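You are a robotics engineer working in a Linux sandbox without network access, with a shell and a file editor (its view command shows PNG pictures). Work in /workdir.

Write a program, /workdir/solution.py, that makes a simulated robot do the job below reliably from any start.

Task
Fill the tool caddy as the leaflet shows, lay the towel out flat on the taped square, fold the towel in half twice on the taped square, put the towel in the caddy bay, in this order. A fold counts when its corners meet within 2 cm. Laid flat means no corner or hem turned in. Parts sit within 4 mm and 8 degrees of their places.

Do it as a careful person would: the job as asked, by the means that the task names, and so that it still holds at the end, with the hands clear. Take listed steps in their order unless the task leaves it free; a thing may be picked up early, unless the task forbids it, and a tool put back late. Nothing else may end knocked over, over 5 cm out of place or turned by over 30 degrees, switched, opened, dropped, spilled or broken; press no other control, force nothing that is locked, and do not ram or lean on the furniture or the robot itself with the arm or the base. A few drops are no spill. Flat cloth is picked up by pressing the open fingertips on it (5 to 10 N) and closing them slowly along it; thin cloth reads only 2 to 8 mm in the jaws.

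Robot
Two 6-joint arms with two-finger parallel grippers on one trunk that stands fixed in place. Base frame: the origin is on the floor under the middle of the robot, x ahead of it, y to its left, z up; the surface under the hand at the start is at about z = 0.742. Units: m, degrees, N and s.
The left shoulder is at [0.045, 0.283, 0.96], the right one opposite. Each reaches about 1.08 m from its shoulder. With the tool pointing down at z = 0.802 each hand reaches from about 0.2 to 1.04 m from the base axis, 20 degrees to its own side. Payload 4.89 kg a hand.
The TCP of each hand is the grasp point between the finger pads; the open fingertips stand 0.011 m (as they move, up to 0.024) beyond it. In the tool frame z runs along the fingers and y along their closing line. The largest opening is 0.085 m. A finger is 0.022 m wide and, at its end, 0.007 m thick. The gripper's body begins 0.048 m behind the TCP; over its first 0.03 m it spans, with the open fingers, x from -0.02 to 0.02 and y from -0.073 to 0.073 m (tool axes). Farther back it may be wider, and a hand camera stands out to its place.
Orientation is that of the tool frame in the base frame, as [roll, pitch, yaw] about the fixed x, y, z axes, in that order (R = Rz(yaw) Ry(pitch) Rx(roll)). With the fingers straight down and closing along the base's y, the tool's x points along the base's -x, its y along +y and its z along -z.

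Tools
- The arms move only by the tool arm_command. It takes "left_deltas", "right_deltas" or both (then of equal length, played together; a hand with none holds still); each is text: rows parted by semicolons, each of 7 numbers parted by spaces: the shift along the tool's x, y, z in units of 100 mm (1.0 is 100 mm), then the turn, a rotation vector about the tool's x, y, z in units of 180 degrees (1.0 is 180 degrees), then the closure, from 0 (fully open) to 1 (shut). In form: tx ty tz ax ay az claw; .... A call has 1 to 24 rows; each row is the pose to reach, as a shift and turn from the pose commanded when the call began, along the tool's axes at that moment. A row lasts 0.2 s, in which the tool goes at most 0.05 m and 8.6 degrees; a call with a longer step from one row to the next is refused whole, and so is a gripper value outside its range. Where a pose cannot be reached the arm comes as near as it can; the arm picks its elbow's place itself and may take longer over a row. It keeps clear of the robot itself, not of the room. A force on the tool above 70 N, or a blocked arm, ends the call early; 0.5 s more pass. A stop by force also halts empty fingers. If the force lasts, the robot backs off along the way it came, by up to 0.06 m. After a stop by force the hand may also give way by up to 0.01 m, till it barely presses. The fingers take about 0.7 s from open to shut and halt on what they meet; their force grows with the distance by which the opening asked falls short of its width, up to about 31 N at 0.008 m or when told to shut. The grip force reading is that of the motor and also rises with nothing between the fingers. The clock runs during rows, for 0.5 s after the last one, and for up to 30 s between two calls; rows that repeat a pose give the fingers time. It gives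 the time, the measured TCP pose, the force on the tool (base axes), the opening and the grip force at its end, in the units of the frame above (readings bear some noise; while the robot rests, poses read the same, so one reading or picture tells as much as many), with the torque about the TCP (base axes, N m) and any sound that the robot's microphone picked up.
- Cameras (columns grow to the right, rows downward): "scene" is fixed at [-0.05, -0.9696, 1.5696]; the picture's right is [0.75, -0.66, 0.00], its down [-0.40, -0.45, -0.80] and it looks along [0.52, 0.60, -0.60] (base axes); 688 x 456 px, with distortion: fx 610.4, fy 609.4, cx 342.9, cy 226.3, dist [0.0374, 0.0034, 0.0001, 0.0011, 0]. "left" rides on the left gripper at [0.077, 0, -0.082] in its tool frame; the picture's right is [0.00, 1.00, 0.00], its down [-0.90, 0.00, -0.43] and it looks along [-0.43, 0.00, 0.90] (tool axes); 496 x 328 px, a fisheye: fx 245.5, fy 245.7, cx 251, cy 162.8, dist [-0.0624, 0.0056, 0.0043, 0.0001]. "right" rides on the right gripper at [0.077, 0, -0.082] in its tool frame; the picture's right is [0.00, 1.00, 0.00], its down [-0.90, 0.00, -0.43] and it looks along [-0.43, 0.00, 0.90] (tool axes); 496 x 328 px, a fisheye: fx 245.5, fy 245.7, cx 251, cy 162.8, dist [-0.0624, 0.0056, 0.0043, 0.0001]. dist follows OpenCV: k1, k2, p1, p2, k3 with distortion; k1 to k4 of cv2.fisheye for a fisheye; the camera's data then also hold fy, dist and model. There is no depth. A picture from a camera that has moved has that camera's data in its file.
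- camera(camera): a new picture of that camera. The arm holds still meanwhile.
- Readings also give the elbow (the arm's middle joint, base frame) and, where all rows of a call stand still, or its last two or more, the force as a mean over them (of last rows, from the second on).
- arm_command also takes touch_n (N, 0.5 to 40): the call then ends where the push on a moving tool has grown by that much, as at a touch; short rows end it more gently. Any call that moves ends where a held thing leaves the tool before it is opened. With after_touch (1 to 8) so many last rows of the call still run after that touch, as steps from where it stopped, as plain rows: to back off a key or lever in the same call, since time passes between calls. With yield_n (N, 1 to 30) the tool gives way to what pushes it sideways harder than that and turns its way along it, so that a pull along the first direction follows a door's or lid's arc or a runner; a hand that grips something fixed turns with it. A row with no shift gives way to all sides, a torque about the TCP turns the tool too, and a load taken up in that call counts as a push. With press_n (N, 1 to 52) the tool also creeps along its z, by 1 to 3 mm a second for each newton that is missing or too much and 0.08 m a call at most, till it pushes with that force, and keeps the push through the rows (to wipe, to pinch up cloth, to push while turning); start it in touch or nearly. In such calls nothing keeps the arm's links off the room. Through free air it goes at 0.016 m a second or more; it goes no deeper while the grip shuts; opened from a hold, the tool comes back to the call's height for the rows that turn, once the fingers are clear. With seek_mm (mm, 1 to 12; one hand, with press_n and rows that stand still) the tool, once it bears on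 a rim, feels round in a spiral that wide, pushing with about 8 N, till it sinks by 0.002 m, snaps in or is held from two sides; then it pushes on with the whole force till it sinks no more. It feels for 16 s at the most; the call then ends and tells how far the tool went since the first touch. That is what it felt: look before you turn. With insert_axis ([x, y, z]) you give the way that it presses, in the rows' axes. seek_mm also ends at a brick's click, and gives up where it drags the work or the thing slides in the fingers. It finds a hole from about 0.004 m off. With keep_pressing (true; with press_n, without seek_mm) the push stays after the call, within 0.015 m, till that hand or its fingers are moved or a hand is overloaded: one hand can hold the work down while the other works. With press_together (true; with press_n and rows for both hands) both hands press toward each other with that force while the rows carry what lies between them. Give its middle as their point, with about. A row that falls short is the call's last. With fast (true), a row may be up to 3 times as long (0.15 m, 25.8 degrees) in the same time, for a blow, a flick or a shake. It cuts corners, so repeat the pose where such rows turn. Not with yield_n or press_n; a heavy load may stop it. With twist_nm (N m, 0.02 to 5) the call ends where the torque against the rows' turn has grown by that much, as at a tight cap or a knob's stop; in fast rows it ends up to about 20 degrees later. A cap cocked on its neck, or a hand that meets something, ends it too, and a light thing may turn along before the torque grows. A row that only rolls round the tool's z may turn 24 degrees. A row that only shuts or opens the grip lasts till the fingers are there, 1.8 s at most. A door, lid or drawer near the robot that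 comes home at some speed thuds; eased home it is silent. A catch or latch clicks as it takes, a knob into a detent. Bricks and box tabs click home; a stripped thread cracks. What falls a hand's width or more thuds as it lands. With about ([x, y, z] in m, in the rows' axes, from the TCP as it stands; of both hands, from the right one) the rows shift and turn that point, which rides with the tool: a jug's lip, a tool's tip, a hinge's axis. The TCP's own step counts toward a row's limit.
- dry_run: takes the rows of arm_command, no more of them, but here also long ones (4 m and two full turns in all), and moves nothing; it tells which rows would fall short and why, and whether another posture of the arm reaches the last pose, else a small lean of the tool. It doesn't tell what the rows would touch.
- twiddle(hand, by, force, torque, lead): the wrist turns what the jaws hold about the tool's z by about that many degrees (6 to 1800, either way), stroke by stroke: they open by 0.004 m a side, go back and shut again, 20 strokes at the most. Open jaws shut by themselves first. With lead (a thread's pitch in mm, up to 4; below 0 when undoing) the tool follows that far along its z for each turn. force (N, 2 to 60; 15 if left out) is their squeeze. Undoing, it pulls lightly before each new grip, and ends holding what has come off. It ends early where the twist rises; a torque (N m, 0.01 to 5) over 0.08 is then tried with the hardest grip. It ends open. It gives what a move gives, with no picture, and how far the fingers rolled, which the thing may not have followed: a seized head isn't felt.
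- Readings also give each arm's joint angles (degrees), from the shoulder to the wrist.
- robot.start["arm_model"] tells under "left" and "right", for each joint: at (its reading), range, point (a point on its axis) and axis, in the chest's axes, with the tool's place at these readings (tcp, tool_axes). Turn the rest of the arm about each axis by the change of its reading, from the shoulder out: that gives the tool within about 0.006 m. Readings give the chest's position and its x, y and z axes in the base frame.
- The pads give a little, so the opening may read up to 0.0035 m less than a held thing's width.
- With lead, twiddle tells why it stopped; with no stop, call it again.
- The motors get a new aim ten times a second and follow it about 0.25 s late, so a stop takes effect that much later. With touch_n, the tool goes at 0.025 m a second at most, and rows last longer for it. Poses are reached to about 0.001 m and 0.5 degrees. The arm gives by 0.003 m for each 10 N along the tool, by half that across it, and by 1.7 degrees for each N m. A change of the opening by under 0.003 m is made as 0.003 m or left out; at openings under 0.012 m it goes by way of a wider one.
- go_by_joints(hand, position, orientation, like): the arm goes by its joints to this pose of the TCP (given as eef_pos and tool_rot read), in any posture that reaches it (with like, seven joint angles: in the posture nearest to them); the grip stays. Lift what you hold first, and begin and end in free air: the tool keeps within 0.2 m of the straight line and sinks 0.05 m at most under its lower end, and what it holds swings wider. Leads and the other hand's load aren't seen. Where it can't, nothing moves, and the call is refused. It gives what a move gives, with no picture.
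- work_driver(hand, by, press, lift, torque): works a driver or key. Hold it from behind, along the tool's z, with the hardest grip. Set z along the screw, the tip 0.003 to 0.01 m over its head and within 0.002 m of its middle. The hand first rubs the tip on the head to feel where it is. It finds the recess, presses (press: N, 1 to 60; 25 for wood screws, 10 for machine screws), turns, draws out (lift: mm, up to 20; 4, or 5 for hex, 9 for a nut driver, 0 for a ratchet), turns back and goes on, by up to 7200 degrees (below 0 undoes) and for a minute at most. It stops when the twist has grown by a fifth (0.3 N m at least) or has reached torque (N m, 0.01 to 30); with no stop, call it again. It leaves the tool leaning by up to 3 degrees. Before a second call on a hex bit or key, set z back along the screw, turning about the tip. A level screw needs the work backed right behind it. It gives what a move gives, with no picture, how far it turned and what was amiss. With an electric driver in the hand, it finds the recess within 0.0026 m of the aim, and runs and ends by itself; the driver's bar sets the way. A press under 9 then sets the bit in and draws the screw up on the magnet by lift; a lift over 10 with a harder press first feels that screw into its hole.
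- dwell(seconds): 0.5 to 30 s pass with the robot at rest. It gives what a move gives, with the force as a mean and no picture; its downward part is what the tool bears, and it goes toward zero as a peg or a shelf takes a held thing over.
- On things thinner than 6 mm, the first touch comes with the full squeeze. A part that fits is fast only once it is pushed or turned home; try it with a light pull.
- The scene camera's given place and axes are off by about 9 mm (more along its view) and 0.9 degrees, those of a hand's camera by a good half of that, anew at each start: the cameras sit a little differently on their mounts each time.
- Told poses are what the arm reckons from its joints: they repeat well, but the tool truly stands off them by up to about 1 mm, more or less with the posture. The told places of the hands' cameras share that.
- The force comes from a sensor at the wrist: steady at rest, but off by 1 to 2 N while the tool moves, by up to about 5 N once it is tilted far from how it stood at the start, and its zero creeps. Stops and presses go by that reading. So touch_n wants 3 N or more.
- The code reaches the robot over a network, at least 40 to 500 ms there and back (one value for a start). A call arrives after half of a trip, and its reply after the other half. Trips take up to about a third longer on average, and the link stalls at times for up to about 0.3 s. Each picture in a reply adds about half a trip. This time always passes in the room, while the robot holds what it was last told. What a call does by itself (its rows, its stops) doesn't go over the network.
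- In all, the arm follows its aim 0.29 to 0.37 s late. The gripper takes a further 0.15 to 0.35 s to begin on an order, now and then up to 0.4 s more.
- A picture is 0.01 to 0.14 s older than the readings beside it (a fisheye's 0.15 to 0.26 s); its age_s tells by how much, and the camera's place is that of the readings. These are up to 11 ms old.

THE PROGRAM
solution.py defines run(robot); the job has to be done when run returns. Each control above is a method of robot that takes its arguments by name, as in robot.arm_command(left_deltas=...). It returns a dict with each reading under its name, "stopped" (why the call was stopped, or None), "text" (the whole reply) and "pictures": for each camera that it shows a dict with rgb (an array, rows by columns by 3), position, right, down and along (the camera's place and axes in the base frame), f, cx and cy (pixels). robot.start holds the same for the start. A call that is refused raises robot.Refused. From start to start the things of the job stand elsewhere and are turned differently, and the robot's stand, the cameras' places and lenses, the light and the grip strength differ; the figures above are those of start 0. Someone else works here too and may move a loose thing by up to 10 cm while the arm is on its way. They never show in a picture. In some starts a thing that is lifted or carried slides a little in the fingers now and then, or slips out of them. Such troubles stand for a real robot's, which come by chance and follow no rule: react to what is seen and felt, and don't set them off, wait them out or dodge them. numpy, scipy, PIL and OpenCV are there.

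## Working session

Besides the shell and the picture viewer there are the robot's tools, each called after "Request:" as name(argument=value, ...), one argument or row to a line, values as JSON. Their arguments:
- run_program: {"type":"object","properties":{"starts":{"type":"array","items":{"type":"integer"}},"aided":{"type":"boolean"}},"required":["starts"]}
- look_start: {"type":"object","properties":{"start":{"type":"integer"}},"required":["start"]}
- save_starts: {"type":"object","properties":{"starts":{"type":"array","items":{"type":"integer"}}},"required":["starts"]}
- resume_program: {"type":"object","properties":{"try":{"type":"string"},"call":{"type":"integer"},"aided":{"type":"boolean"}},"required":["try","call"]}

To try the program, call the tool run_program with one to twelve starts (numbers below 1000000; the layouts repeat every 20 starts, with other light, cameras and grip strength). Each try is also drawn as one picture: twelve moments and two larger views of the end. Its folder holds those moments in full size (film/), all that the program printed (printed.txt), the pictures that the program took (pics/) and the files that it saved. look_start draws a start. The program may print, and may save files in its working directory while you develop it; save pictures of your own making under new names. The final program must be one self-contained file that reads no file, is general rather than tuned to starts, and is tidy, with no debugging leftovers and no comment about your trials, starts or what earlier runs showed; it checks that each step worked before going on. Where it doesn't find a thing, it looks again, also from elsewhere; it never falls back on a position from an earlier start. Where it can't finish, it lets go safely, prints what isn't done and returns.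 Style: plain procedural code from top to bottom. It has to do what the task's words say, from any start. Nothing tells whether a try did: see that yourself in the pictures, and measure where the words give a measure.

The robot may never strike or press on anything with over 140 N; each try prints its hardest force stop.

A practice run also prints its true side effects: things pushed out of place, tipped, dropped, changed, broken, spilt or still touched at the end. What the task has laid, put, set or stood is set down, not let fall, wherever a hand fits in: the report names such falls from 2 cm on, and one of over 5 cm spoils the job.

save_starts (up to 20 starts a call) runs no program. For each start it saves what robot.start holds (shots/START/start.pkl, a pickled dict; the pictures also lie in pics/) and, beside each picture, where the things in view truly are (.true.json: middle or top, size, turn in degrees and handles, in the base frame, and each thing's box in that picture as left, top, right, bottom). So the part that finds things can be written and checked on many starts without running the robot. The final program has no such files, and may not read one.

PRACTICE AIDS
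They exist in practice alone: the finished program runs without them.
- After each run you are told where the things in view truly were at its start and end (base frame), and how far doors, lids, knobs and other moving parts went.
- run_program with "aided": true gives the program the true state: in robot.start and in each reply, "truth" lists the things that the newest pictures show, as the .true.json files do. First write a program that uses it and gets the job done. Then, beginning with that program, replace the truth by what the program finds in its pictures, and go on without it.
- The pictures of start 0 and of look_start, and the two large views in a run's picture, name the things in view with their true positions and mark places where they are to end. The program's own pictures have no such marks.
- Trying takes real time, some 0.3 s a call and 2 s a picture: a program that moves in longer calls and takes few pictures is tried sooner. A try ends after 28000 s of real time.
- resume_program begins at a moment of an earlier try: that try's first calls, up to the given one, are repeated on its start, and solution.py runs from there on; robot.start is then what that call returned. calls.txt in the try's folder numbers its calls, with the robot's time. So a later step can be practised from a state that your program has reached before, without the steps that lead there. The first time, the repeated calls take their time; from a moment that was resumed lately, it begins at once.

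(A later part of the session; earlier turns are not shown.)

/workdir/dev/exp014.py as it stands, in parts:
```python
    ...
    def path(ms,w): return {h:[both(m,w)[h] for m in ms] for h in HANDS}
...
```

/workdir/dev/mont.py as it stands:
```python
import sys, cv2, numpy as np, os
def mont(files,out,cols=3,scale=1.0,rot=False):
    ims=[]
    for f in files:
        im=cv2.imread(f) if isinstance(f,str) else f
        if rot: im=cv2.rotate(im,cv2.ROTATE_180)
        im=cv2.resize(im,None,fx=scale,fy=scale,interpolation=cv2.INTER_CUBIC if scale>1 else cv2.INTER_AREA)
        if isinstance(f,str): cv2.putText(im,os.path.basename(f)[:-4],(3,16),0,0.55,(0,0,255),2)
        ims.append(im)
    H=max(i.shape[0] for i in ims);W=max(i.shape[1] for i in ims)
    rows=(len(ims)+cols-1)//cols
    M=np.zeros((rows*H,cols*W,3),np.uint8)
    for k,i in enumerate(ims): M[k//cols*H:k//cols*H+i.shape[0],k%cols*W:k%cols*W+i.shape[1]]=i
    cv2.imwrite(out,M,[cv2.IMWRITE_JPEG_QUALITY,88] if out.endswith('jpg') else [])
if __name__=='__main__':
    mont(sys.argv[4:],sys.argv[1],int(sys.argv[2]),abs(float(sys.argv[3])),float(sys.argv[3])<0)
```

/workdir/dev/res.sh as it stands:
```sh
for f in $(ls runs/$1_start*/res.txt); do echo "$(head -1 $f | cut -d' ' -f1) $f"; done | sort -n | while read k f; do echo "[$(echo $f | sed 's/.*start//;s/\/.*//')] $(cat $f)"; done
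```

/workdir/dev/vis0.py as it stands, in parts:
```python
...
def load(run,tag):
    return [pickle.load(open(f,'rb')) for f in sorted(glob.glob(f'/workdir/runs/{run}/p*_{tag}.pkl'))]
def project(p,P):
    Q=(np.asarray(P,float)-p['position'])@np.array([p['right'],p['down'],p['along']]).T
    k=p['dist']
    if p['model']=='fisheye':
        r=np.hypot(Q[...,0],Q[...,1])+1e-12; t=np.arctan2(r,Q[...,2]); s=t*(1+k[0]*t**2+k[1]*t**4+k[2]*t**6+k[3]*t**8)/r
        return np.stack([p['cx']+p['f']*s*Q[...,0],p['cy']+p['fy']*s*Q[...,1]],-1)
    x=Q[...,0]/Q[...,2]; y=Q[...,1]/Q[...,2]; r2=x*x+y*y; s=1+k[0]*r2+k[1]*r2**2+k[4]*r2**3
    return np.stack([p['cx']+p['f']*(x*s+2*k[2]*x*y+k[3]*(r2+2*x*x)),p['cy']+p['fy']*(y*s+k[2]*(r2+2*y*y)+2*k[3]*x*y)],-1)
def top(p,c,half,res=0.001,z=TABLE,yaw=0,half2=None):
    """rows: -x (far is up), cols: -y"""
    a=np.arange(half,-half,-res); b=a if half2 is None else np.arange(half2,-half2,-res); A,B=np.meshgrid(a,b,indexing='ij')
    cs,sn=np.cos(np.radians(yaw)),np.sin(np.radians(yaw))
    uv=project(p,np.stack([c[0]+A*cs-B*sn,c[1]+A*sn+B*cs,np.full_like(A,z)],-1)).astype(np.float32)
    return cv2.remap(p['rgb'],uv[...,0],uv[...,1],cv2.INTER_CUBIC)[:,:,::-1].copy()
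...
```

View /workdir/start0/pics/000_scene.png

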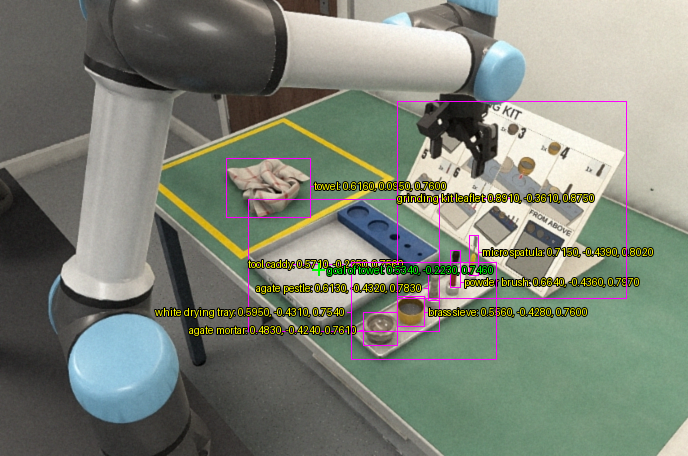

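```bash
cd /workdir; ls runs/006_start1 runs/006_start1/pics | head -80; cat runs/006_start1/solution.py
```

```text
runs/006_start1:
calls.txt
film
film.png
log.txt
p001_right_overview.pkl
p002_left_overview.pkl
p003_right_overview.pkl
p004_right_block0.pkl
p005_left_square0.pkl
p006_right_block1.pkl
p007_left_square1.pkl
p008_right_block2.pkl
p009_left_square2.pkl
p010_right_block3.pkl
p011_left_square3.pkl
p012_right_part0.pkl
p013_left_heap0.pkl
p014_right_part1.pkl
p015_left_heap1.pkl
p016_right_part2.pkl
p017_right_part3.pkl
p018_right_part4.pkl
p019_scene_hang.pkl
p020_left_hang.pkl
p021_left_laid.pkl
p022_left_flat.pkl
pics
printed.txt
solution.py

runs/006_start1/pics:
000_left.json
000_left.png
000_right.json
000_right.png
000_scene.json
000_scene.png
002_right.json
002_right.png
003_left.json
003_left.png
004_right.json
004_right.png
007_right.json
007_right.png
008_left.json
008_left.png
010_right.json
010_right.png
011_left.json
011_left.png
014_right.json
014_right.png
016_left.json
016_left.png
018_right.json
018_right.png
019_left.json
019_left.png
022_right.json
022_right.png
023_left.json
023_left.png
025_right.json
025_right.png
026_left.json
026_left.png
029_right.json
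029_right.png
031_right.json
031_right.png
033_right.json
033_right.png
045_scene.json
045_scene.png
046_left.json
046_left.png
049_left.json
049_left.png
import sys; sys.path.insert(0,'/workdir/dev')
from lib0 import *
def run(robot):
    begin(robot); n=which(robot)
    move('view',right=([0.48,-0.25,1.15],down(0,-10)),left=([0.55,0.25,1.15],down(0,-10)))
    pic('right','overview'); pic('left','overview')
    sq=np.array(truth('taped square')['top']); cad=truth('tool caddy')
    pic('right','overview')
    sq[2]=TABLE; cad=truth('tool caddy'); tray=truth('white drying tray')
    parts={k:np.array(truth(k)['centre']) for k in ['agate mortar','brass sieve','agate pestle','powder brush','micro spatula']}
    cy=cad['yaw']+90; blk=np.array(cad['centre'])+vec(cy)*0.115; blk[2]=0.77
    base=near_yaw(cy,0)
    lefts=[(sq+[0,0,0.5],down(0,-12)),(sq+[-0.05,0.1,0.42],down(-60,-5)),(sq+[-0.05,-0.05,0.42],down(50,-8)),(sq+[-0.15,0,0.33],down(0,8))]
    for k,(yw,pt,hh,back) in enumerate([(0,0,0.2,0.03),(-70,0,0.2,0.03),(70,0,0.2,0.03),(0,20,0.17,0.10)]):
        R=down(np.clip(base,-30,30)+yw,pt); c=blk+hh*Z-vec(np.clip(base,-30,30)+yw)*back
        move('cal',right=(cam_at(c,R),R),left=(cam_at(*lefts[k]),lefts[k][1]))
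        pic('right','block%d'%k); pic('left','square%d'%k)
    ty=tray['yaw']+90
    t=truth('towel'); c=np.array(t['centre'])
    for k,(name,p) in enumerate(parts.items()):
        R=down(ty); cc=np.array([p[0],p[1],0.97])-vec(ty)*0.03
        tg={'right':(cam_at(cc,R),R)}
        if k<2: tg['left']=(cam_at(c*[1,1,0]+[0,(k-0.5)*0.08,TABLE+0.3],down(0,-8)),down(0,-8))
        move('part',**tg); pic('right','part%d'%k)
        if k<2: pic('left','heap%d'%k)
    C=corners()
    u2=vec(ang(c-C[2])+12); u3=vec(ang(c-C[3]))
    y2=near_yaw(ang(u2)-90,0); y3=near_yaw(ang(u3)-90,40)
    move('up',right=(S['cmd']['right'][0]*[1,1,0]+Z*0.98,))
    move('go',right=((C[3]+u3*0.015)*[1,1,0]+Z*0.90,down(y3)),left=((C[2]+u2*0.015)*[1,1,0]+Z*0.90,down(y2)))
    r=pinch({'left':(C[2]+u2*0.015,down(y2)),'right':(C[3]+u3*0.015,down(y3))})
    a=S['cmd']['left'][0]; b=S['cmd']['right'][0]
    y2e=y2+near_yaw(-135-ang(u2),0,360); y3e=y3+near_yaw(135-ang(u3),0,360)
    m=np.array([sq[0]-0.15,sq[1]-0.01,TABLE+0.37])
    def both(m,w): return dict(left=(m+Y*w/2,down(y2e)),right=(m-Y*w/2,lean('right',m-Y*w/2,down(y3e))))
    def path(ms,w): return {h:[both(m,w)[h] for m in ms] for h in HANDS}
    B=both(m,0.22)
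    r=move('lift',left=[(a+0.08*Z,),B['left']],right=[(b+0.08*Z,lean('right',b+0.08*Z,down(y3))),B['right']],step=0.04,hold=1)
    g=(r['left_finger_gap'],r['right_finger_gap'])
    r=move('stretch',**both(m,0.31),step=0.005,opts=dict(touch_n=3.5))
    w=np.linalg.norm(meas('left')[0]-meas('right')[0])
    print('gaps',g,'w %.3f'%w,r['left_ft_force'],r['right_ft_force'],r['left_finger_gap'],r['right_finger_gap'])
    pic('scene','hang'); pic('left','hang')
    w-=0.008
    xe=sq[0]+0.125
    move('lay',**path([m-X*0.04,m+X*0.02-Z*0.06,np.array([xe-0.03,m[1],TABLE+0.06]),np.array([xe,m[1],TABLE+0.03])],w),step=0.03)
    pic('left','laid')
    move('open',left=(None,None,claw(0.045)),right=(None,None,claw(0.045)))
    a=S['cmd']['left'][0]; b=S['cmd']['right'][0]
    move('up',left=[(a+0.06*Z,),(cam_at(sq+[0,0,0.45],down(0,-12)),down(0,-12),0)],right=[(b+0.06*Z,lean('right',b+0.06*Z,down(y3e))),(np.array([sq[0]-0.15,sq[1]-0.4,1.0]),down(0))])
    pic('left','flat')
    C=corners(); print(np.linalg.norm(C-np.roll(C,-1,0),axis=1).round(3),truth('towel')['lies_open'],truth('towel')['top_z'])
```

```bash
cd /workdir; P=runs/006_start1/pics; python3 dev/mont.py v/a.png 3 -1 $P/002_right.png $P/007_right.png $P/010_right.png $P/018_right.png $P/022_right.png $P/025_right.png $P/029_right.png $P/031_right.png $P/033_right.png
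```

```text
(no output)
```

View /workdir/v/a.png

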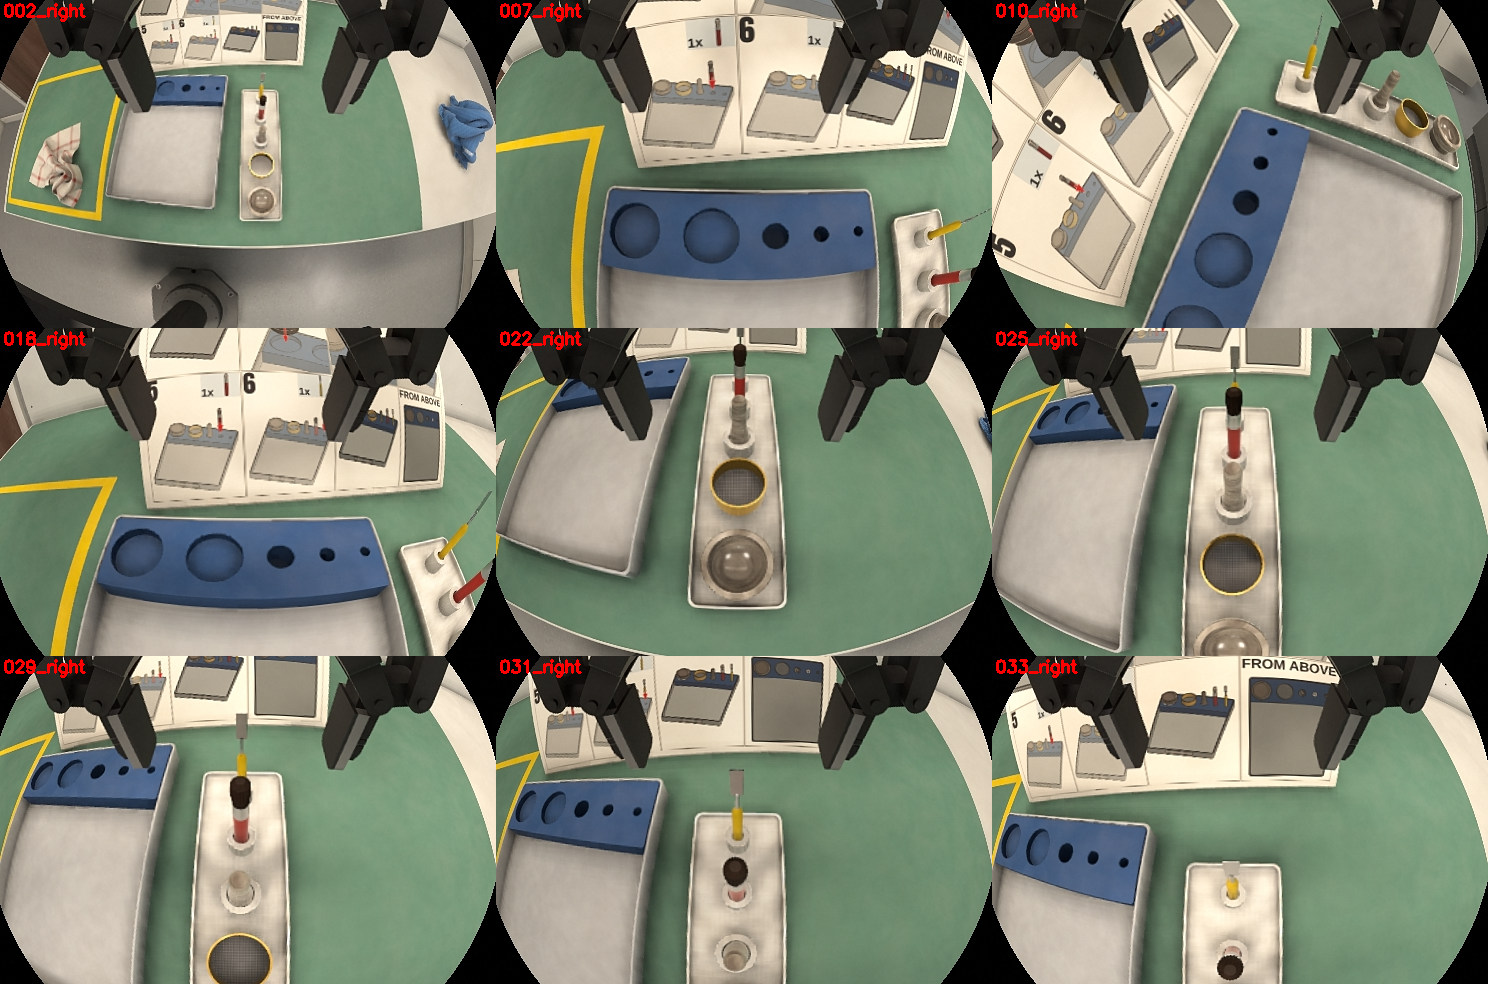

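```bash
cd /workdir; bash dev/res.sh 011 | cut -c1-200; python3 - <<'E'
import json,glob,numpy as np
for s in range(20):
    T={}
    for f in glob.glob(f'shots/{s}/pics/*.true.json'):
        for t in json.load(open(f))['things']: T[t['name']]=t
    print(s,[k for k in T if k not in ('tool caddy','agate mortar','brass sieve','agate pestle','powder brush','micro spatula','towel','taped square','caddy bay','grinding kit leaflet','white drying tray')], T.get('tool caddy',{}).get('foot_top_z'))
E
```

```text
[181] 0 (0.037, 0.005, 0, 0.035, 0.033, 0.008, 0, 0, 1, 0.038, 0.11, 0.01, 0, 'spine', 0.05)
w 0.257 flat 01:291 12:349 23:286 03:342 02:457 13:442 open 0.97 top 13
 f1 (0.0024, 0.0027) 2-1:[2,13,11] 3-0:[-12,16,15] top 16
 f2 0.0076 1-0:[-2,7,15] 2-0:[17,-18,0] 3-0:[-11,17,15] pen 0.26 top 38
 lift 01:86 12:108 23:78 03:32 02:101 13:84 open 0.12 top 197 0.0108
 bay 1-0:[-17,5,0] 2-0:[123,95,0] 3-0:[76,121,0] pen 0.19 top 56
[61] 1 (0.037, 0.005, 5, 0.035, 0.033, 0.008, 0, 5, -1, 0.038, 0.11, 0.01, 5, 'spine', 0.05)
w 0.256 flat 01:292 12:350 23:289 03:354 02:459 13:453 open 0.99 top 8
 f1 (0.0024, 0.0024) 2-1:[0,0,16] 3-0:[6,1,15] top 17
 f2 0.0048 0-1:[-3,-6,13] 2-1:[-13,1,0] 3-1:[-10,3,4] pen 0.26 top 27
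 lift 01:57 12:28 23:16 03:21 02:36 13:36 open 0.09 top 198 0.0053
 bay 0-1:[-9,7,10] 2-1:[-13,34,0] 3-1:[-9,29,3] pen 0.26 top 34
[161] 2 (0.037, 0.005, 5, 0.035, 0.033, 0.012, 0, 5, 1, 0.038, 0.11, 0.015, 5, 'open', 0.05)
w 0.261 flat 01:291 12:348 23:285 03:353 02:455 13:452 open 0.98 top 8
 f1 (0.0023, 0.0023) 2-1:[3,6,10] 3-0:[5,6,15] top 17
 f2 0.0036 1-0:[2,-3,8] 2-0:[6,-24,0] 3-0:[-5,5,5] pen 0.28 top 28
 lift 01:60 12:70 23:19 03:7 02:16 13:54 open 0.10 top 210 0.0069
 bay 1-0:[-13,-2,9] 2-0:[4,-20,0] 3-0:[-10,4,2] pen 0.26 top 30
[201] 3 (0.037, 0.005, 5, 0.035, 0.033, 0.018, 0, 5, -1, 0.038, 0.11, 0.02, 5, 'far', 0.05)
w 0.257 flat 01:291 12:347 23:288 03:353 02:458 13:450 open 0.98 top 10
 f1 (0.0023, 0.0023) 2-1:[-2,1,15] 3-0:[20,26,15] top 16
 f2 0.0031 0-1:[0,30,9] 2-1:[-14,1,2] 3-1:[-12,28,0] pen 0.29 top 24
 lift 01:50 12:14 23:30 03:35 02:37 13:41 open 0.07 top 241 0.0031
 bay 0-1:[13,39,12] 2-1:[0,12,1] 3-1:[33,16,0] pen 0.27 top 30
[121] 4 (0.037, 0.007, 5, 0.02, 0.033, 0.008, 0, 5, 1, 0.038, 0.085, 0.01, 5, 'far', 0.05)
w 0.260 flat 01:291 12:350 23:287 03:354 02:457 13:453 open 0.98 top 7
 f1 (0.0024, 0.0024) 2-1:[-2,6,9] 3-0:[21,2,16] top 17
 f2 0.0035 1-0:[20,-1,25] 2-0:[15,-22,5] 3-0:[9,7,12] pen 0.26 top 35
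 lift 01:40 12:36 23:29 03:18 02:39 13:22 open 0.08 top 225 0.0028
 bay 1-0:[-7,19,11] 2-0:[-1,-18,0] 3-0:[-13,6,7] pen 0.25 top 47
[221] 5 (0.037, 0.007, 5, 0.02, 0.033, 0.012, 0, 5, -1, 0.038, 0.085, 0.015, 5, 'near', 0.05)
miss (0.0024, 0.0)
[21] 6 (0.037, 0.007, 0, 0.05, 0.033, 0.012, 0, 5, 1, 0.034, 0.11, 0.015, 5, 'spine', 0.045)
w 0.255 flat 01:292 12:349 23:288 03:351 02:459 13:450 open 0.98 top 9
 f1 (0.002, 0.0024) 2-1:[-18,-5,13] 3-0:[-7,9,13] top 17
 f2 0.0048 1-0:[7,1,19] 2-0:[-10,1,8] 3-0:[-12,10,5] pen 0.26 top 27
 lift 01:62 12:46 23:5 03:24 02:24 13:49 open 0.10 top 205 0.0035
 bay 1-0:[-13,-19,21] 2-0:[-22,11,0] 3-0:[-14,23,9] pen 0.24 top 42
[101] 7 (0.037, 0.007, 15, 0.035, 0.028, 0.012, 0, 15, -1, 0.034, 0.11, 0.015, 15, 'open', 0.045)
w 0.259 flat 01:291 12:348 23:290 03:354 02:457 13:454 open 0.99 top 8
 f1 (0.0024, 0.0024) 2-1:[-23,5,10] 3-0:[-16,6,11] top 14
 f2 0.0052 0-1:[-3,3,9] 2-1:[-27,6,0] 3-1:[-20,9,5] pen 0.28 top 20
 lift 01:221 12:37 23:106 03:214 02:229 13:71 open 0.21 top 214 0.0088
 bay 0-1:[15,-11,20] 2-1:[-8,32,4] 3-1:[75,-47,2] pen 0.28 top 45
[1] 8 (0.034, 0.005, 5, 0.035, 0.028, 0.008, 0, 5, 1, 0.042, 0.11, 0.015, 5, 'spine', 0.055)
w 0.262 flat 01:292 12:351 23:287 03:351 02:459 13:451 open 0.98 top 7
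 f1 (0.0024, 0.0027) 2-1:[-2,4,10] 3-0:[25,25,15] top 17
 f2 0.0045 1-0:[19,11,31] 2-0:[8,7,17] 3-0:[25,25,15] pen 0.26 top 32
 lift 01:52 12:18 23:37 03:41 02:42 13:28 open 0.09 top 198 0.0045
 bay 1-0:[29,-4,9] 2-0:[22,-15,0] 3-0:[8,7,20] pen 0.25 top 43
[81] 9 (0.034, 0.005, 15, 0.02, 0.028, 0.012, 0, 15, -1, 0.042, 0.11, 0.012, 15, 'far', 0.055)
w 0.267 flat 01:292 12:351 23:292 03:348 02:462 13:449 open 0.99 top 11
 f1 (0.0028, 0.0023) 2-1:[-13,0,13] 3-0:[6,2,16] top 18
 f2 0.0032 0-1:[-13,-5,13] 2-1:[-19,1,0] 3-1:[-17,7,4] pen 0.26 top 25
 lift 01:34 12:23 23:8 03:13 02:17 13:30 open 0.07 top 237 0.0076
 bay 0-1:[-9,12,9] 2-1:[-12,10,2] 3-1:[-17,19,0] pen 0.25 top 32
[41] 10 (0.034, 0.007, 5, 0.035, 0.033, 0.012, 20, 5, 1, 0.038, 0.13, 0.012, 5, 'near', 0.045)
w 0.262 flat 01:291 12:351 23:287 03:352 02:458 13:451 open 0.98 top 8
 f1 (0.0024, 0.0029) 2-1:[-4,1,12] 3-0:[18,3,16] top 17
 f2 0.0041 1-0:[9,-24,13] 2-0:[7,-29,3] 3-0:[6,4,16] pen 0.29 top 21
 lift 01:69 12:69 23:61 03:20 02:78 13:70 open 0.10 top 248 0.0043
 bay 1-0:[74,53,7] 2-0:[12,-42,0] 3-0:[23,-1,2] pen 0.27 top 43
[141] 11 (0.034, 0.003, 5, 0.05, 0.028, 0.012, 20, 5, -1, 0.038, 0.13, 0.012, 5, 'spine', 0.05)
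w 0.261 flat 01:291 12:352 23:288 03:349 02:460 13:449 open 0.99 top 10
 f1 (0.0024, 0.0024) 2-1:[0,6,8] 3-0:[4,14,15] top 18
 f2 0.0055 0-1:[13,24,0] 2-1:[-1,6,5] 3-1:[27,13,1] pen 0.26 top 25
 lift 01:59 12:28 23:34 03:31 02:35 13:43 open 0.12 top 198 0.0059
 bay 0-1:[-52,37,0] 2-1:[-23,18,0] 3-1:[-3,45,0] pen 0.21 top 46
0 [] [0.742, 0.77]
1 [] [0.742, 0.77]
2 [] [0.742, 0.77]
3 [] [0.742, 0.77]
4 [] [0.742, 0.77]
5 [] [0.742, 0.77]
6 [] [0.742, 0.77]
7 [] [0.742, 0.77]
8 [] [0.742, 0.77]
9 [] [0.742, 0.77]
10 [] [0.742, 0.77]
11 [] [0.742, 0.77]
12 [] [0.742, 0.77]
13 [] [0.742, 0.77]
14 [] [0.742, 0.77]
15 [] [0.742, 0.77]
16 [] [0.742, 0.77]
17 [] [0.742, 0.77]
18 [] [0.742, 0.77]
19 [] [0.742, 0.77]
```

```bash
cd /workdir; python3 - <<'E'
import sys; sys.path.insert(0,'dev')
from vis0 import *; from mont import mont
ims=[]
for s in (1,2,3,5,10,15):
    for tag in ('block0','block3'):
        d=load(f'006_start{s}',tag)[0]; t=T(d,'tool caddy')
        if t is None: continue
        a=np.radians(t['yaw']+90); c=np.array(t['centre'][:2])+0.115*np.array([np.cos(a),np.sin(a)])
        ims.append(top(d['pic'],c,0.05,0.0004,0.77,t['yaw']+90,0.14))
mont(ims,'v/a.png',2,1)
E
```

```text
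(no output)
```

View /workdir/v/a.png

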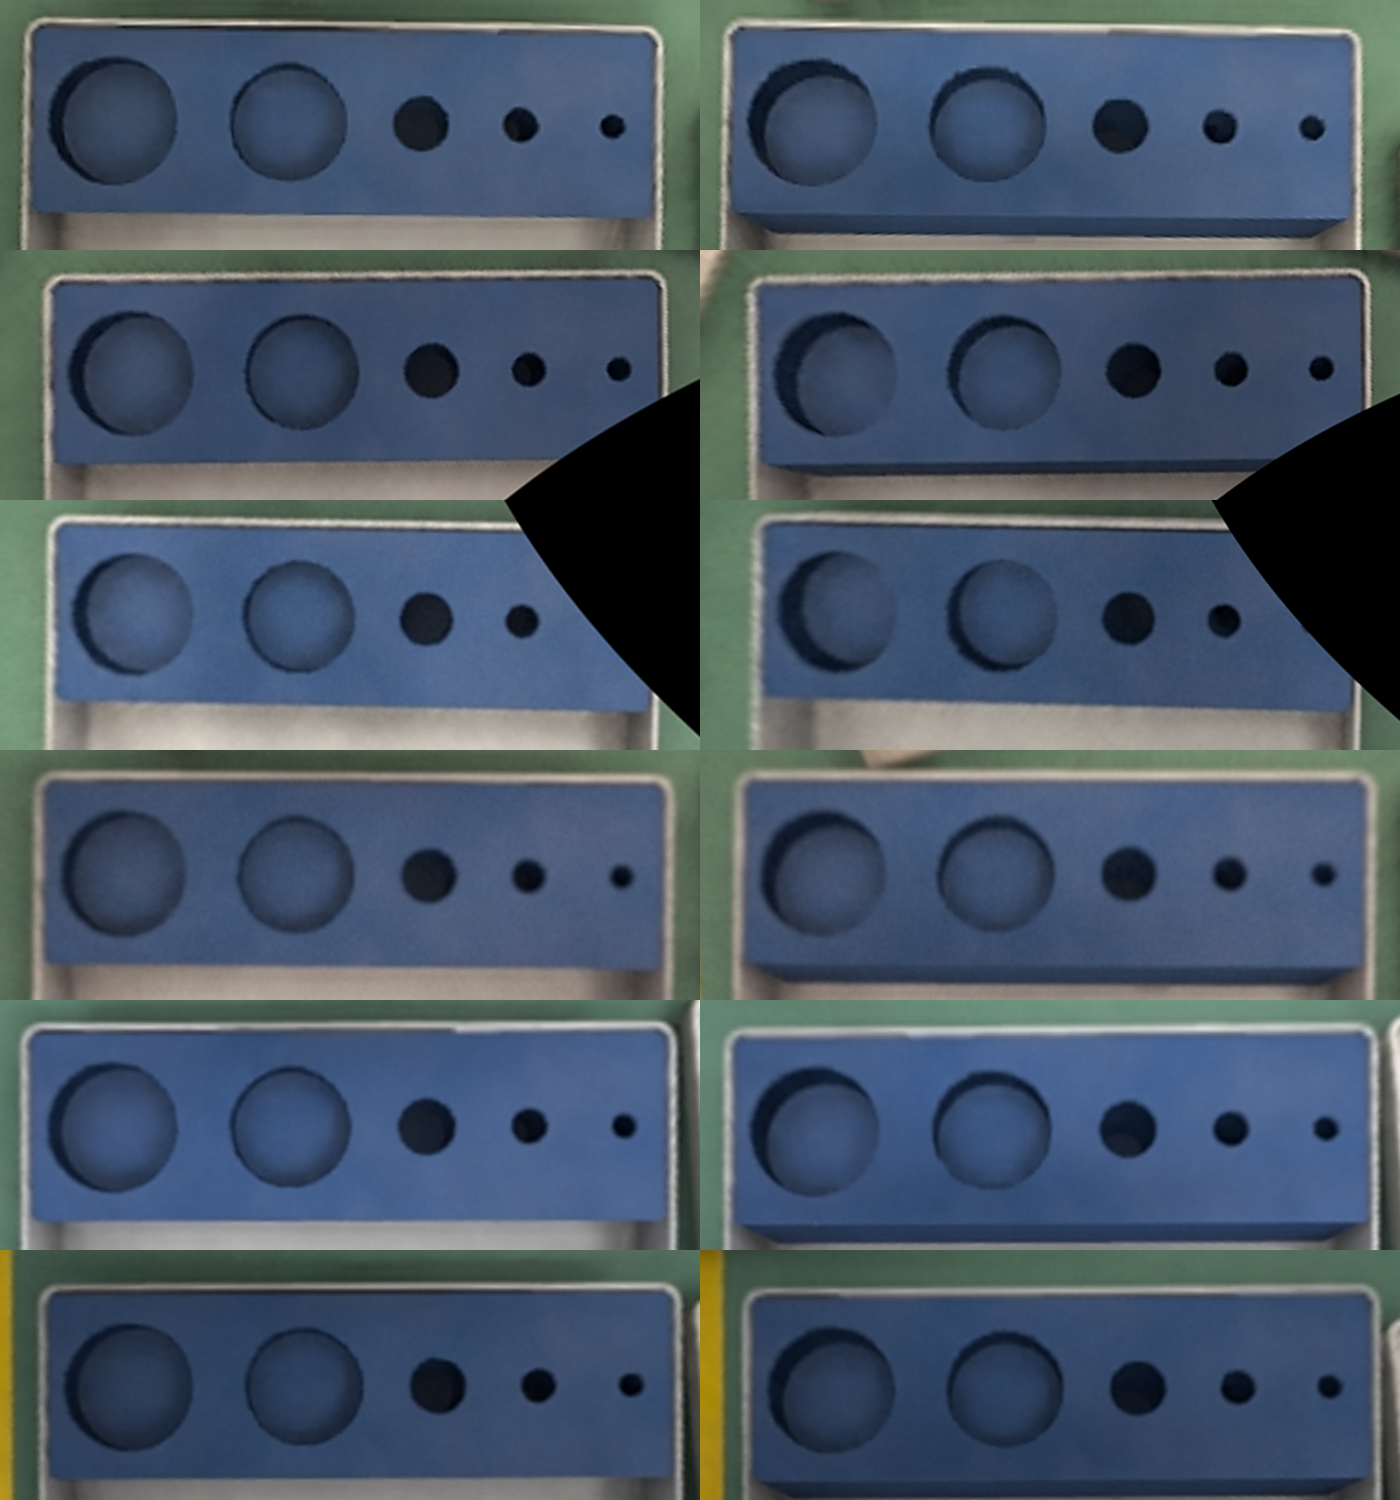

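```bash
cd /workdir; python3 - <<'E'
import sys; sys.path.insert(0,'dev')
from vis0 import *; from mont import mont
ims=[]
N=['agate mortar','brass sieve','agate pestle','powder brush','micro spatula']
def virt(p,c,half,n=200):
    # virtual pinhole looking at c, with z up
    d=np.array(c)-p['position']; d/=np.linalg.norm(d); r=np.cross(d,[0,0,1.]); r/=np.linalg.norm(r); u=np.cross(r,d)
    a=np.linspace(-half,half,n); A,B=np.meshgrid(a,a)
    uv=project(p,np.array(c)+A[...,None]*r-B[...,None]*u).astype(np.float32)
    return cv2.remap(p['rgb'],uv[...,0],uv[...,1],cv2.INTER_CUBIC)[:,:,::-1].copy()
for s in (1,2,5,10,15):
    for k,name in enumerate(N):
        d=load(f'006_start{s}','part%d'%k)[0]; t=T(d,name)
        ims.append(top(d['pic'],t['centre'],0.04,0.0004,0.77,0))
    d=load(f'006_start{s}','block1')[0]
    for name in N[0:1]+N[3:4]:
        t=T(load(f'006_start{s}','part2')[0],name)
        ims.append(virt(d['pic'],t['centre'],0.08))
mont(ims,'v/a.png',7,1)
E
```

```text
Traceback (most recent call last):
  File "<stdin>", line 13, in <module>
IndexError: list index out of range
```

View /workdir/v/a.png

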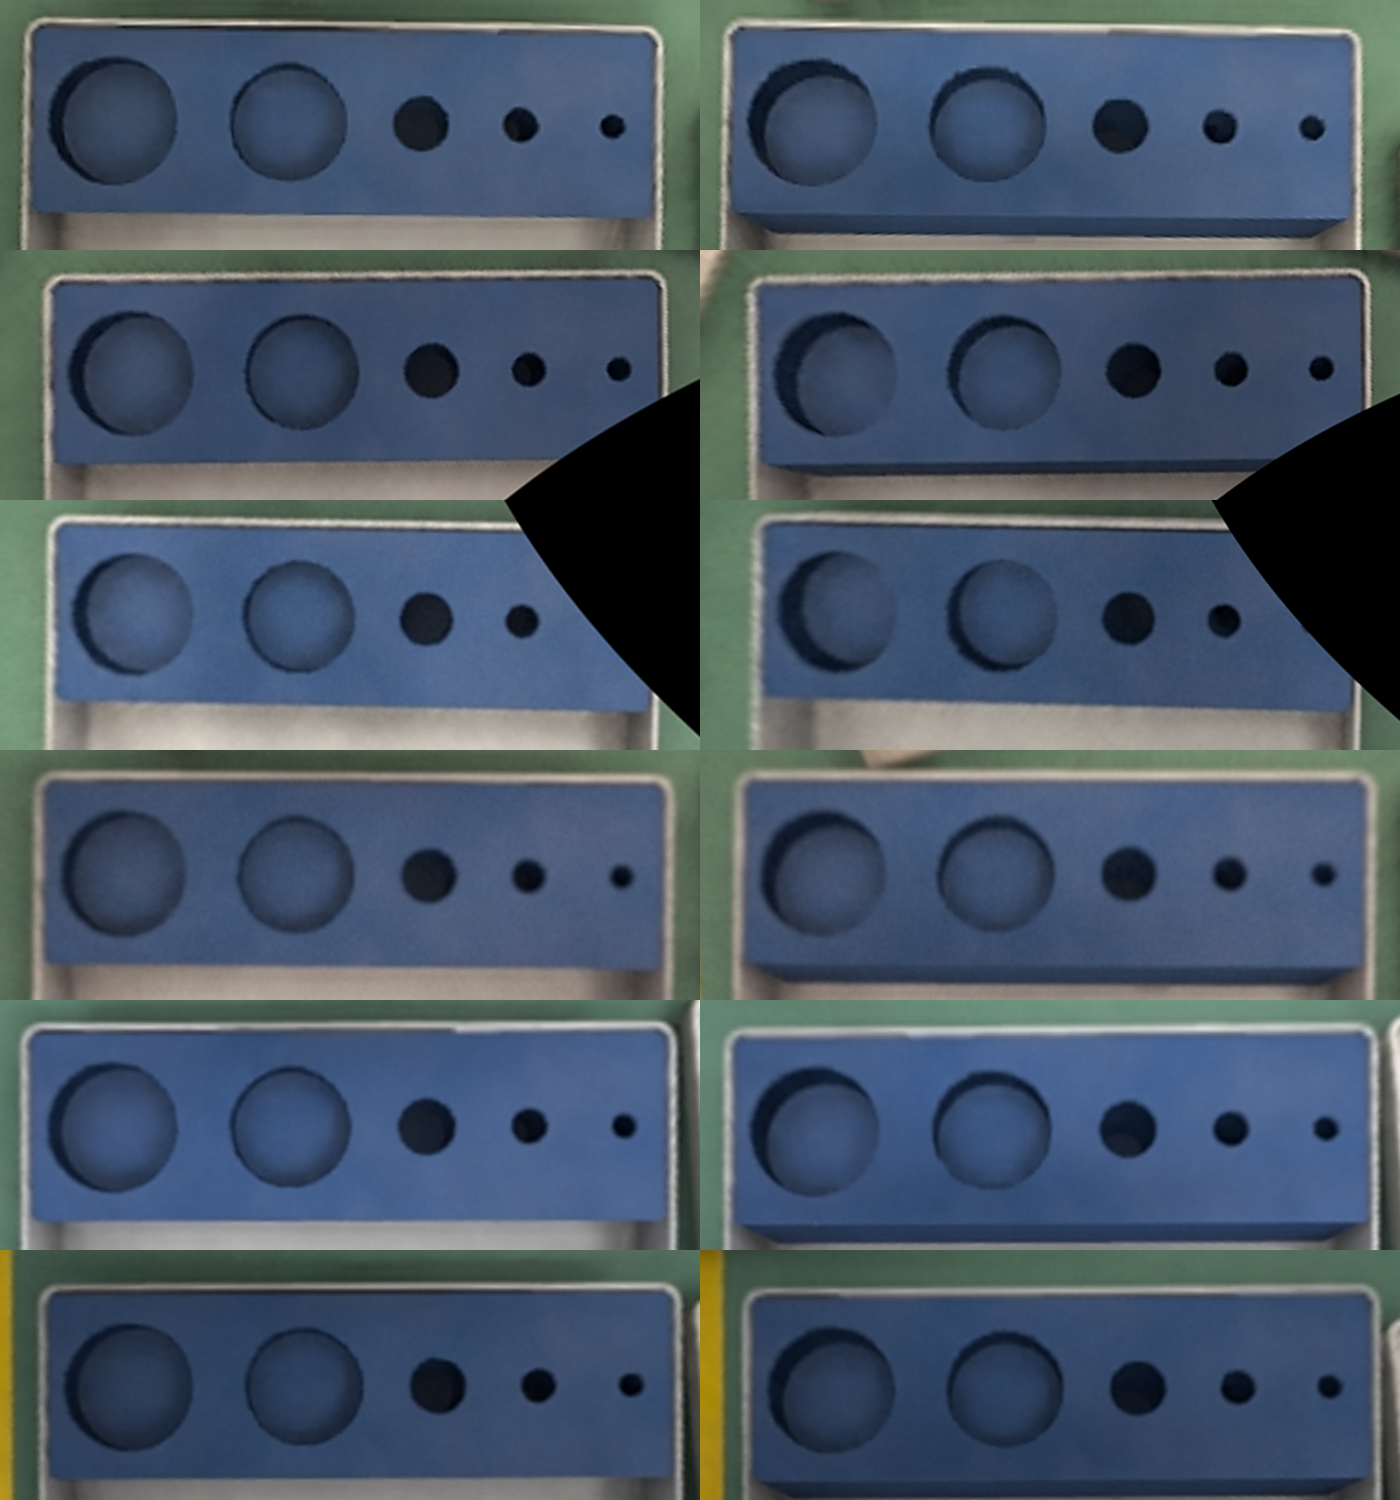

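```bash
cd /workdir; ls runs/006_*/p*part4*; cat >> dev/vis0.py <<'E'
def virt(p,c,half,n=200):
    d=np.array(c)-p['position']; d/=np.linalg.norm(d); r=np.cross(d,[0,0,1.]); r/=np.linalg.norm(r); u=np.cross(r,d)
    a=np.linspace(-half,half,n); A,B=np.meshgrid(a,a)
    uv=project(p,np.array(c)+A[...,None]*r-B[...,None]*u).astype(np.float32)
    return cv2.remap(p['rgb'],uv[...,0],uv[...,1],cv2.INTER_CUBIC)[:,:,::-1].copy()
N=['agate mortar','brass sieve','agate pestle','powder brush','micro spatula']
E
rm v/a.png; python3 - <<'E'
import sys; sys.path.insert(0,'dev')
from vis0 import *; from mont import mont
ims=[]
for s in (1,2,3,5,6,10,15):
    if not load(f'006_start{s}','part4') or len(ims)>=28: continue
    for k,name in enumerate(N):
        d=load(f'006_start{s}','part%d'%k)[0]; t=T(d,name)
        ims.append(top(d['pic'],t['centre'],0.04,0.0004,0.77,0))
    d=load(f'006_start{s}','block1')[0]
    for name in N[0:1]+N[3:4]:
        t=T(load(f'006_start{s}','part2')[0],name)
        ims.append(virt(d['pic'],t['centre'],0.08))
mont(ims,'v/a.png',7,1)
E
```

```text
runs/006_start1/p018_right_part4.pkl
runs/006_start15/p018_right_part4.pkl
runs/006_start2/p018_right_part4.pkl
runs/006_start3/p018_right_part4.pkl
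runs/006_start5/p018_right_part4.pkl
runs/006_start6/p018_right_part4.pkl
```

View /workdir/v/a.png

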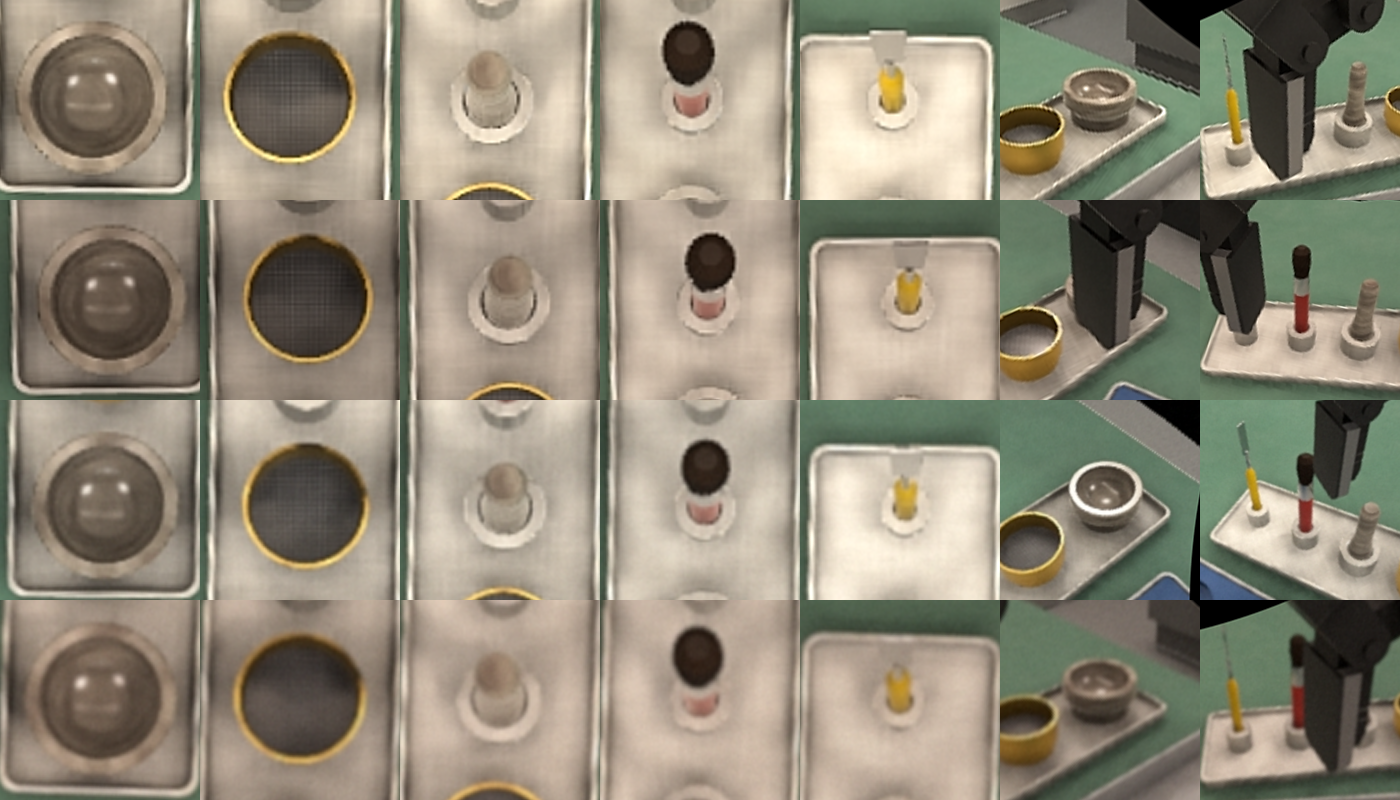

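```bash
cd /workdir; python3 - <<'E'
import sys; sys.path.insert(0,'dev')
from vis0 import *
import json,glob
off=[]
for s in range(20):
    Tt={}
    for f in glob.glob(f'shots/{s}/pics/*.true.json'):
        for t in json.load(open(f))['things']: Tt[t['name']]=t
    if 'white drying tray' in Tt and all(n in Tt for n in N):
        t=Tt['white drying tray']; a=np.radians(t['yaw']+90); M=np.array([[np.cos(a),np.sin(a)],[-np.sin(a),np.cos(a)]])
        off.append([M@(np.array(Tt[n]['centre'][:2])-t['centre'][:2]) for n in N])
    c=Tt.get('tool caddy'); t=Tt.get('white drying tray'); q=Tt.get('taped square'); l=Tt.get('grinding kit leaflet'); w=Tt.get('towel')
    print(s,c and (c['centre'][:2],c['yaw']),t and (t['centre'][:2],t['yaw']),q and q['top'][:2],l and (l['centre'][:2],l['yaw']),w and w['centre'][:2])
off=np.array(off); print(len(off)); print(off.mean(0).round(4)); print(off.std(0).round(4))
def col(d,P):
    uv=project(d['pic'],np.array(P)).round().astype(int); im=d['pic']['rgb'].astype(float)
    return im[uv[1]-1:uv[1]+2,uv[0]-1:uv[0]+2].reshape(-1,3).mean(0)
for s in (0,1,2,3,5,6,10,15):
    for tag in ('overview',):
        d=load(f'006_start{s}',tag)
        for e in d[:2]:
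            im=np.log(e['pic']['rgb'].astype(float)+4); g=np.minimum(im[...,1]-im[...,0],im[...,1]-im[...,2])
            m=np.median(e['pic']['rgb'][g>0.08],0); wh=e['pic']['rgb'][(g<0.08)&(im.mean(2)>np.log(m.mean()*1.4))]
            print(s,e['cam'],m,(g>0.08).mean().round(2),np.median(wh,0),(np.median(wh,0)/m).round(2),end=' | ')
    print()
E
```

```text
0 ([0.571, -0.225], -93.0) ([0.595, -0.431], -94.0) [0.65, 0.16] ([0.891, -0.361], -95.0) [0.616, 0.095]
1 ([0.624, -0.077], -93.0) ([0.591, -0.286], -90.0) [0.65, 0.31] ([0.919, -0.189], -88.0) [0.535, 0.241]
2 ([0.447, -0.068], -161.0) ([0.44, -0.325], -90.0) [0.5, 0.26] ([0.755, -0.2], -98.0) [0.399, 0.183]
3 ([0.522, -0.098], 178.0) ([0.49, -0.325], -90.0) [0.55, 0.26] ([0.825, -0.132], -96.0) [0.438, 0.155]
4 ([0.491, -0.206], -103.0) ([0.49, -0.425], -90.0) [0.55, 0.16] ([0.807, -0.232], -91.0) [0.442, 0.036]
5 ([0.594, -0.176], -94.0) ([0.598, -0.385], -92.0) [0.65, 0.21] ([0.918, -0.289], -76.0) [0.582, 0.112]
6 ([0.627, -0.119], -92.0) ([0.598, -0.329], -91.0) [0.65, 0.26] ([0.914, -0.254], -93.0) [0.572, 0.261]
7 ([0.609, -0.26], -100.0) ([0.599, -0.474], -88.0) [0.65, 0.11] None [0.59, 0.035]
8 ([0.516, -0.174], -87.0) ([0.551, -0.379], -89.0) [0.6, 0.21] ([0.862, -0.204], -97.0) [0.495, 0.176]
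9 ([0.519, -0.186], -90.0) ([0.49, -0.375], -90.0) [0.55, 0.21] ([0.831, -0.22], -77.0) [0.508, 0.109]
10 ([0.629, -0.278], -94.0) ([0.64, -0.475], -90.0) [0.7, 0.11] ([0.972, -0.339], -87.0) [0.677, 0.07]
11 ([0.515, -0.129], -91.0) ([0.54, -0.325], -90.0) [0.6, 0.26] ([0.865, -0.227], -89.0) [0.481, 0.194]
12 ([0.461, -0.128], -94.0) ([0.451, -0.325], -89.0) [0.5, 0.26] ([0.765, -0.224], -93.0) [0.404, 0.161]
13 ([0.474, -0.273], -83.0) ([0.49, -0.475], -90.0) [0.55, 0.11] ([0.802, -0.349], -94.0) [0.453, 0.022]
14 ([0.587, -0.17], -87.0) ([0.588, -0.372], -86.0) [0.65, 0.21] ([0.915, -0.261], -79.0) [0.594, 0.152]
15 ([0.485, -0.073], -90.0) ([0.492, -0.269], -85.0) [0.55, 0.31] ([0.797, -0.072], -83.0) [0.524, 0.289]
16 ([0.556, -0.236], -92.0) ([0.54, -0.425], -90.0) [0.6, 0.16] ([0.88, -0.246], -75.0) [0.538, 0.106]
17 ([0.656, -0.13], -86.0) ([0.64, -0.325], -90.0) [0.7, 0.26] ([0.998, -0.183], -104.0) [0.584, 0.196]
18 ([0.602, -0.076], -89.0) ([0.593, -0.281], -91.0) [0.65, 0.31] ([0.928, -0.083], -99.0) [0.532, 0.275]
19 ([0.563, -0.135], -90.0) ([0.59, -0.325], -90.0) [0.65, 0.26] None [0.624, 0.205]
20
[[-1.13e-01 -2.00e-04]
 [-4.00e-02 -0.00e+00]
 [ 1.80e-02  0.00e+00]
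 [ 6.90e-02  1.00e-04]
 [ 1.20e-01  2.00e-04]]
[[0.0002 0.0005]
 [0.0002 0.0003]
 [0.     0.0003]
 [0.0002 0.0002]
 [0.0002 0.0004]]
0 right [143. 178. 143.] 0.25 [255. 254. 247.] [1.78 1.43 1.73] | 0 left [109. 138. 110.] 0.29 [219. 209. 184.] [2.01 1.51 1.67] | 
1 right [113. 142. 113.] 0.27 [217. 205. 186.] [1.92 1.44 1.65] | 1 left [112. 141. 108.] 0.31 [216. 202. 179.] [1.93 1.43 1.66] | 
2 right [106. 130. 104.] 0.33 [222. 204. 184.] [2.09 1.57 1.77] | 2 left [ 93. 119.  98.] 0.32 [193. 182. 169.] [2.08 1.53 1.72] | 
3 right [102. 130. 106.] 0.32 [200. 191. 177.] [1.96 1.47 1.67] | 3 left [104. 133. 108.] 0.35 [208. 196. 179.] [2.   1.47 1.66] | 
5 right [ 93. 113.  91.] 0.24 [185. 169. 155.] [1.99 1.5  1.7 ] | 5 left [79. 99. 79.] 0.28 [152. 140. 127.] [1.92 1.41 1.61] | 
6 right [105. 124.  97.] 0.26 [204. 181. 163.] [1.94 1.46 1.68] | 6 left [89. 98. 71.] 0.16 [173. 140. 116.] [1.94 1.43 1.63] | 
10 right [107. 141. 122.] 0.23 [214. 213. 211.] [2.   1.51 1.73] | 10 left [ 91. 119. 102.] 0.23 [176. 169. 161.] [1.93 1.42 1.58] | 
15 right [ 96. 127. 107.] 0.33 [187. 181. 175.] [1.95 1.43 1.64] | 15 left [ 94. 129. 109.] 0.35 [191. 190. 179.] [2.03 1.47 1.64] | 
```

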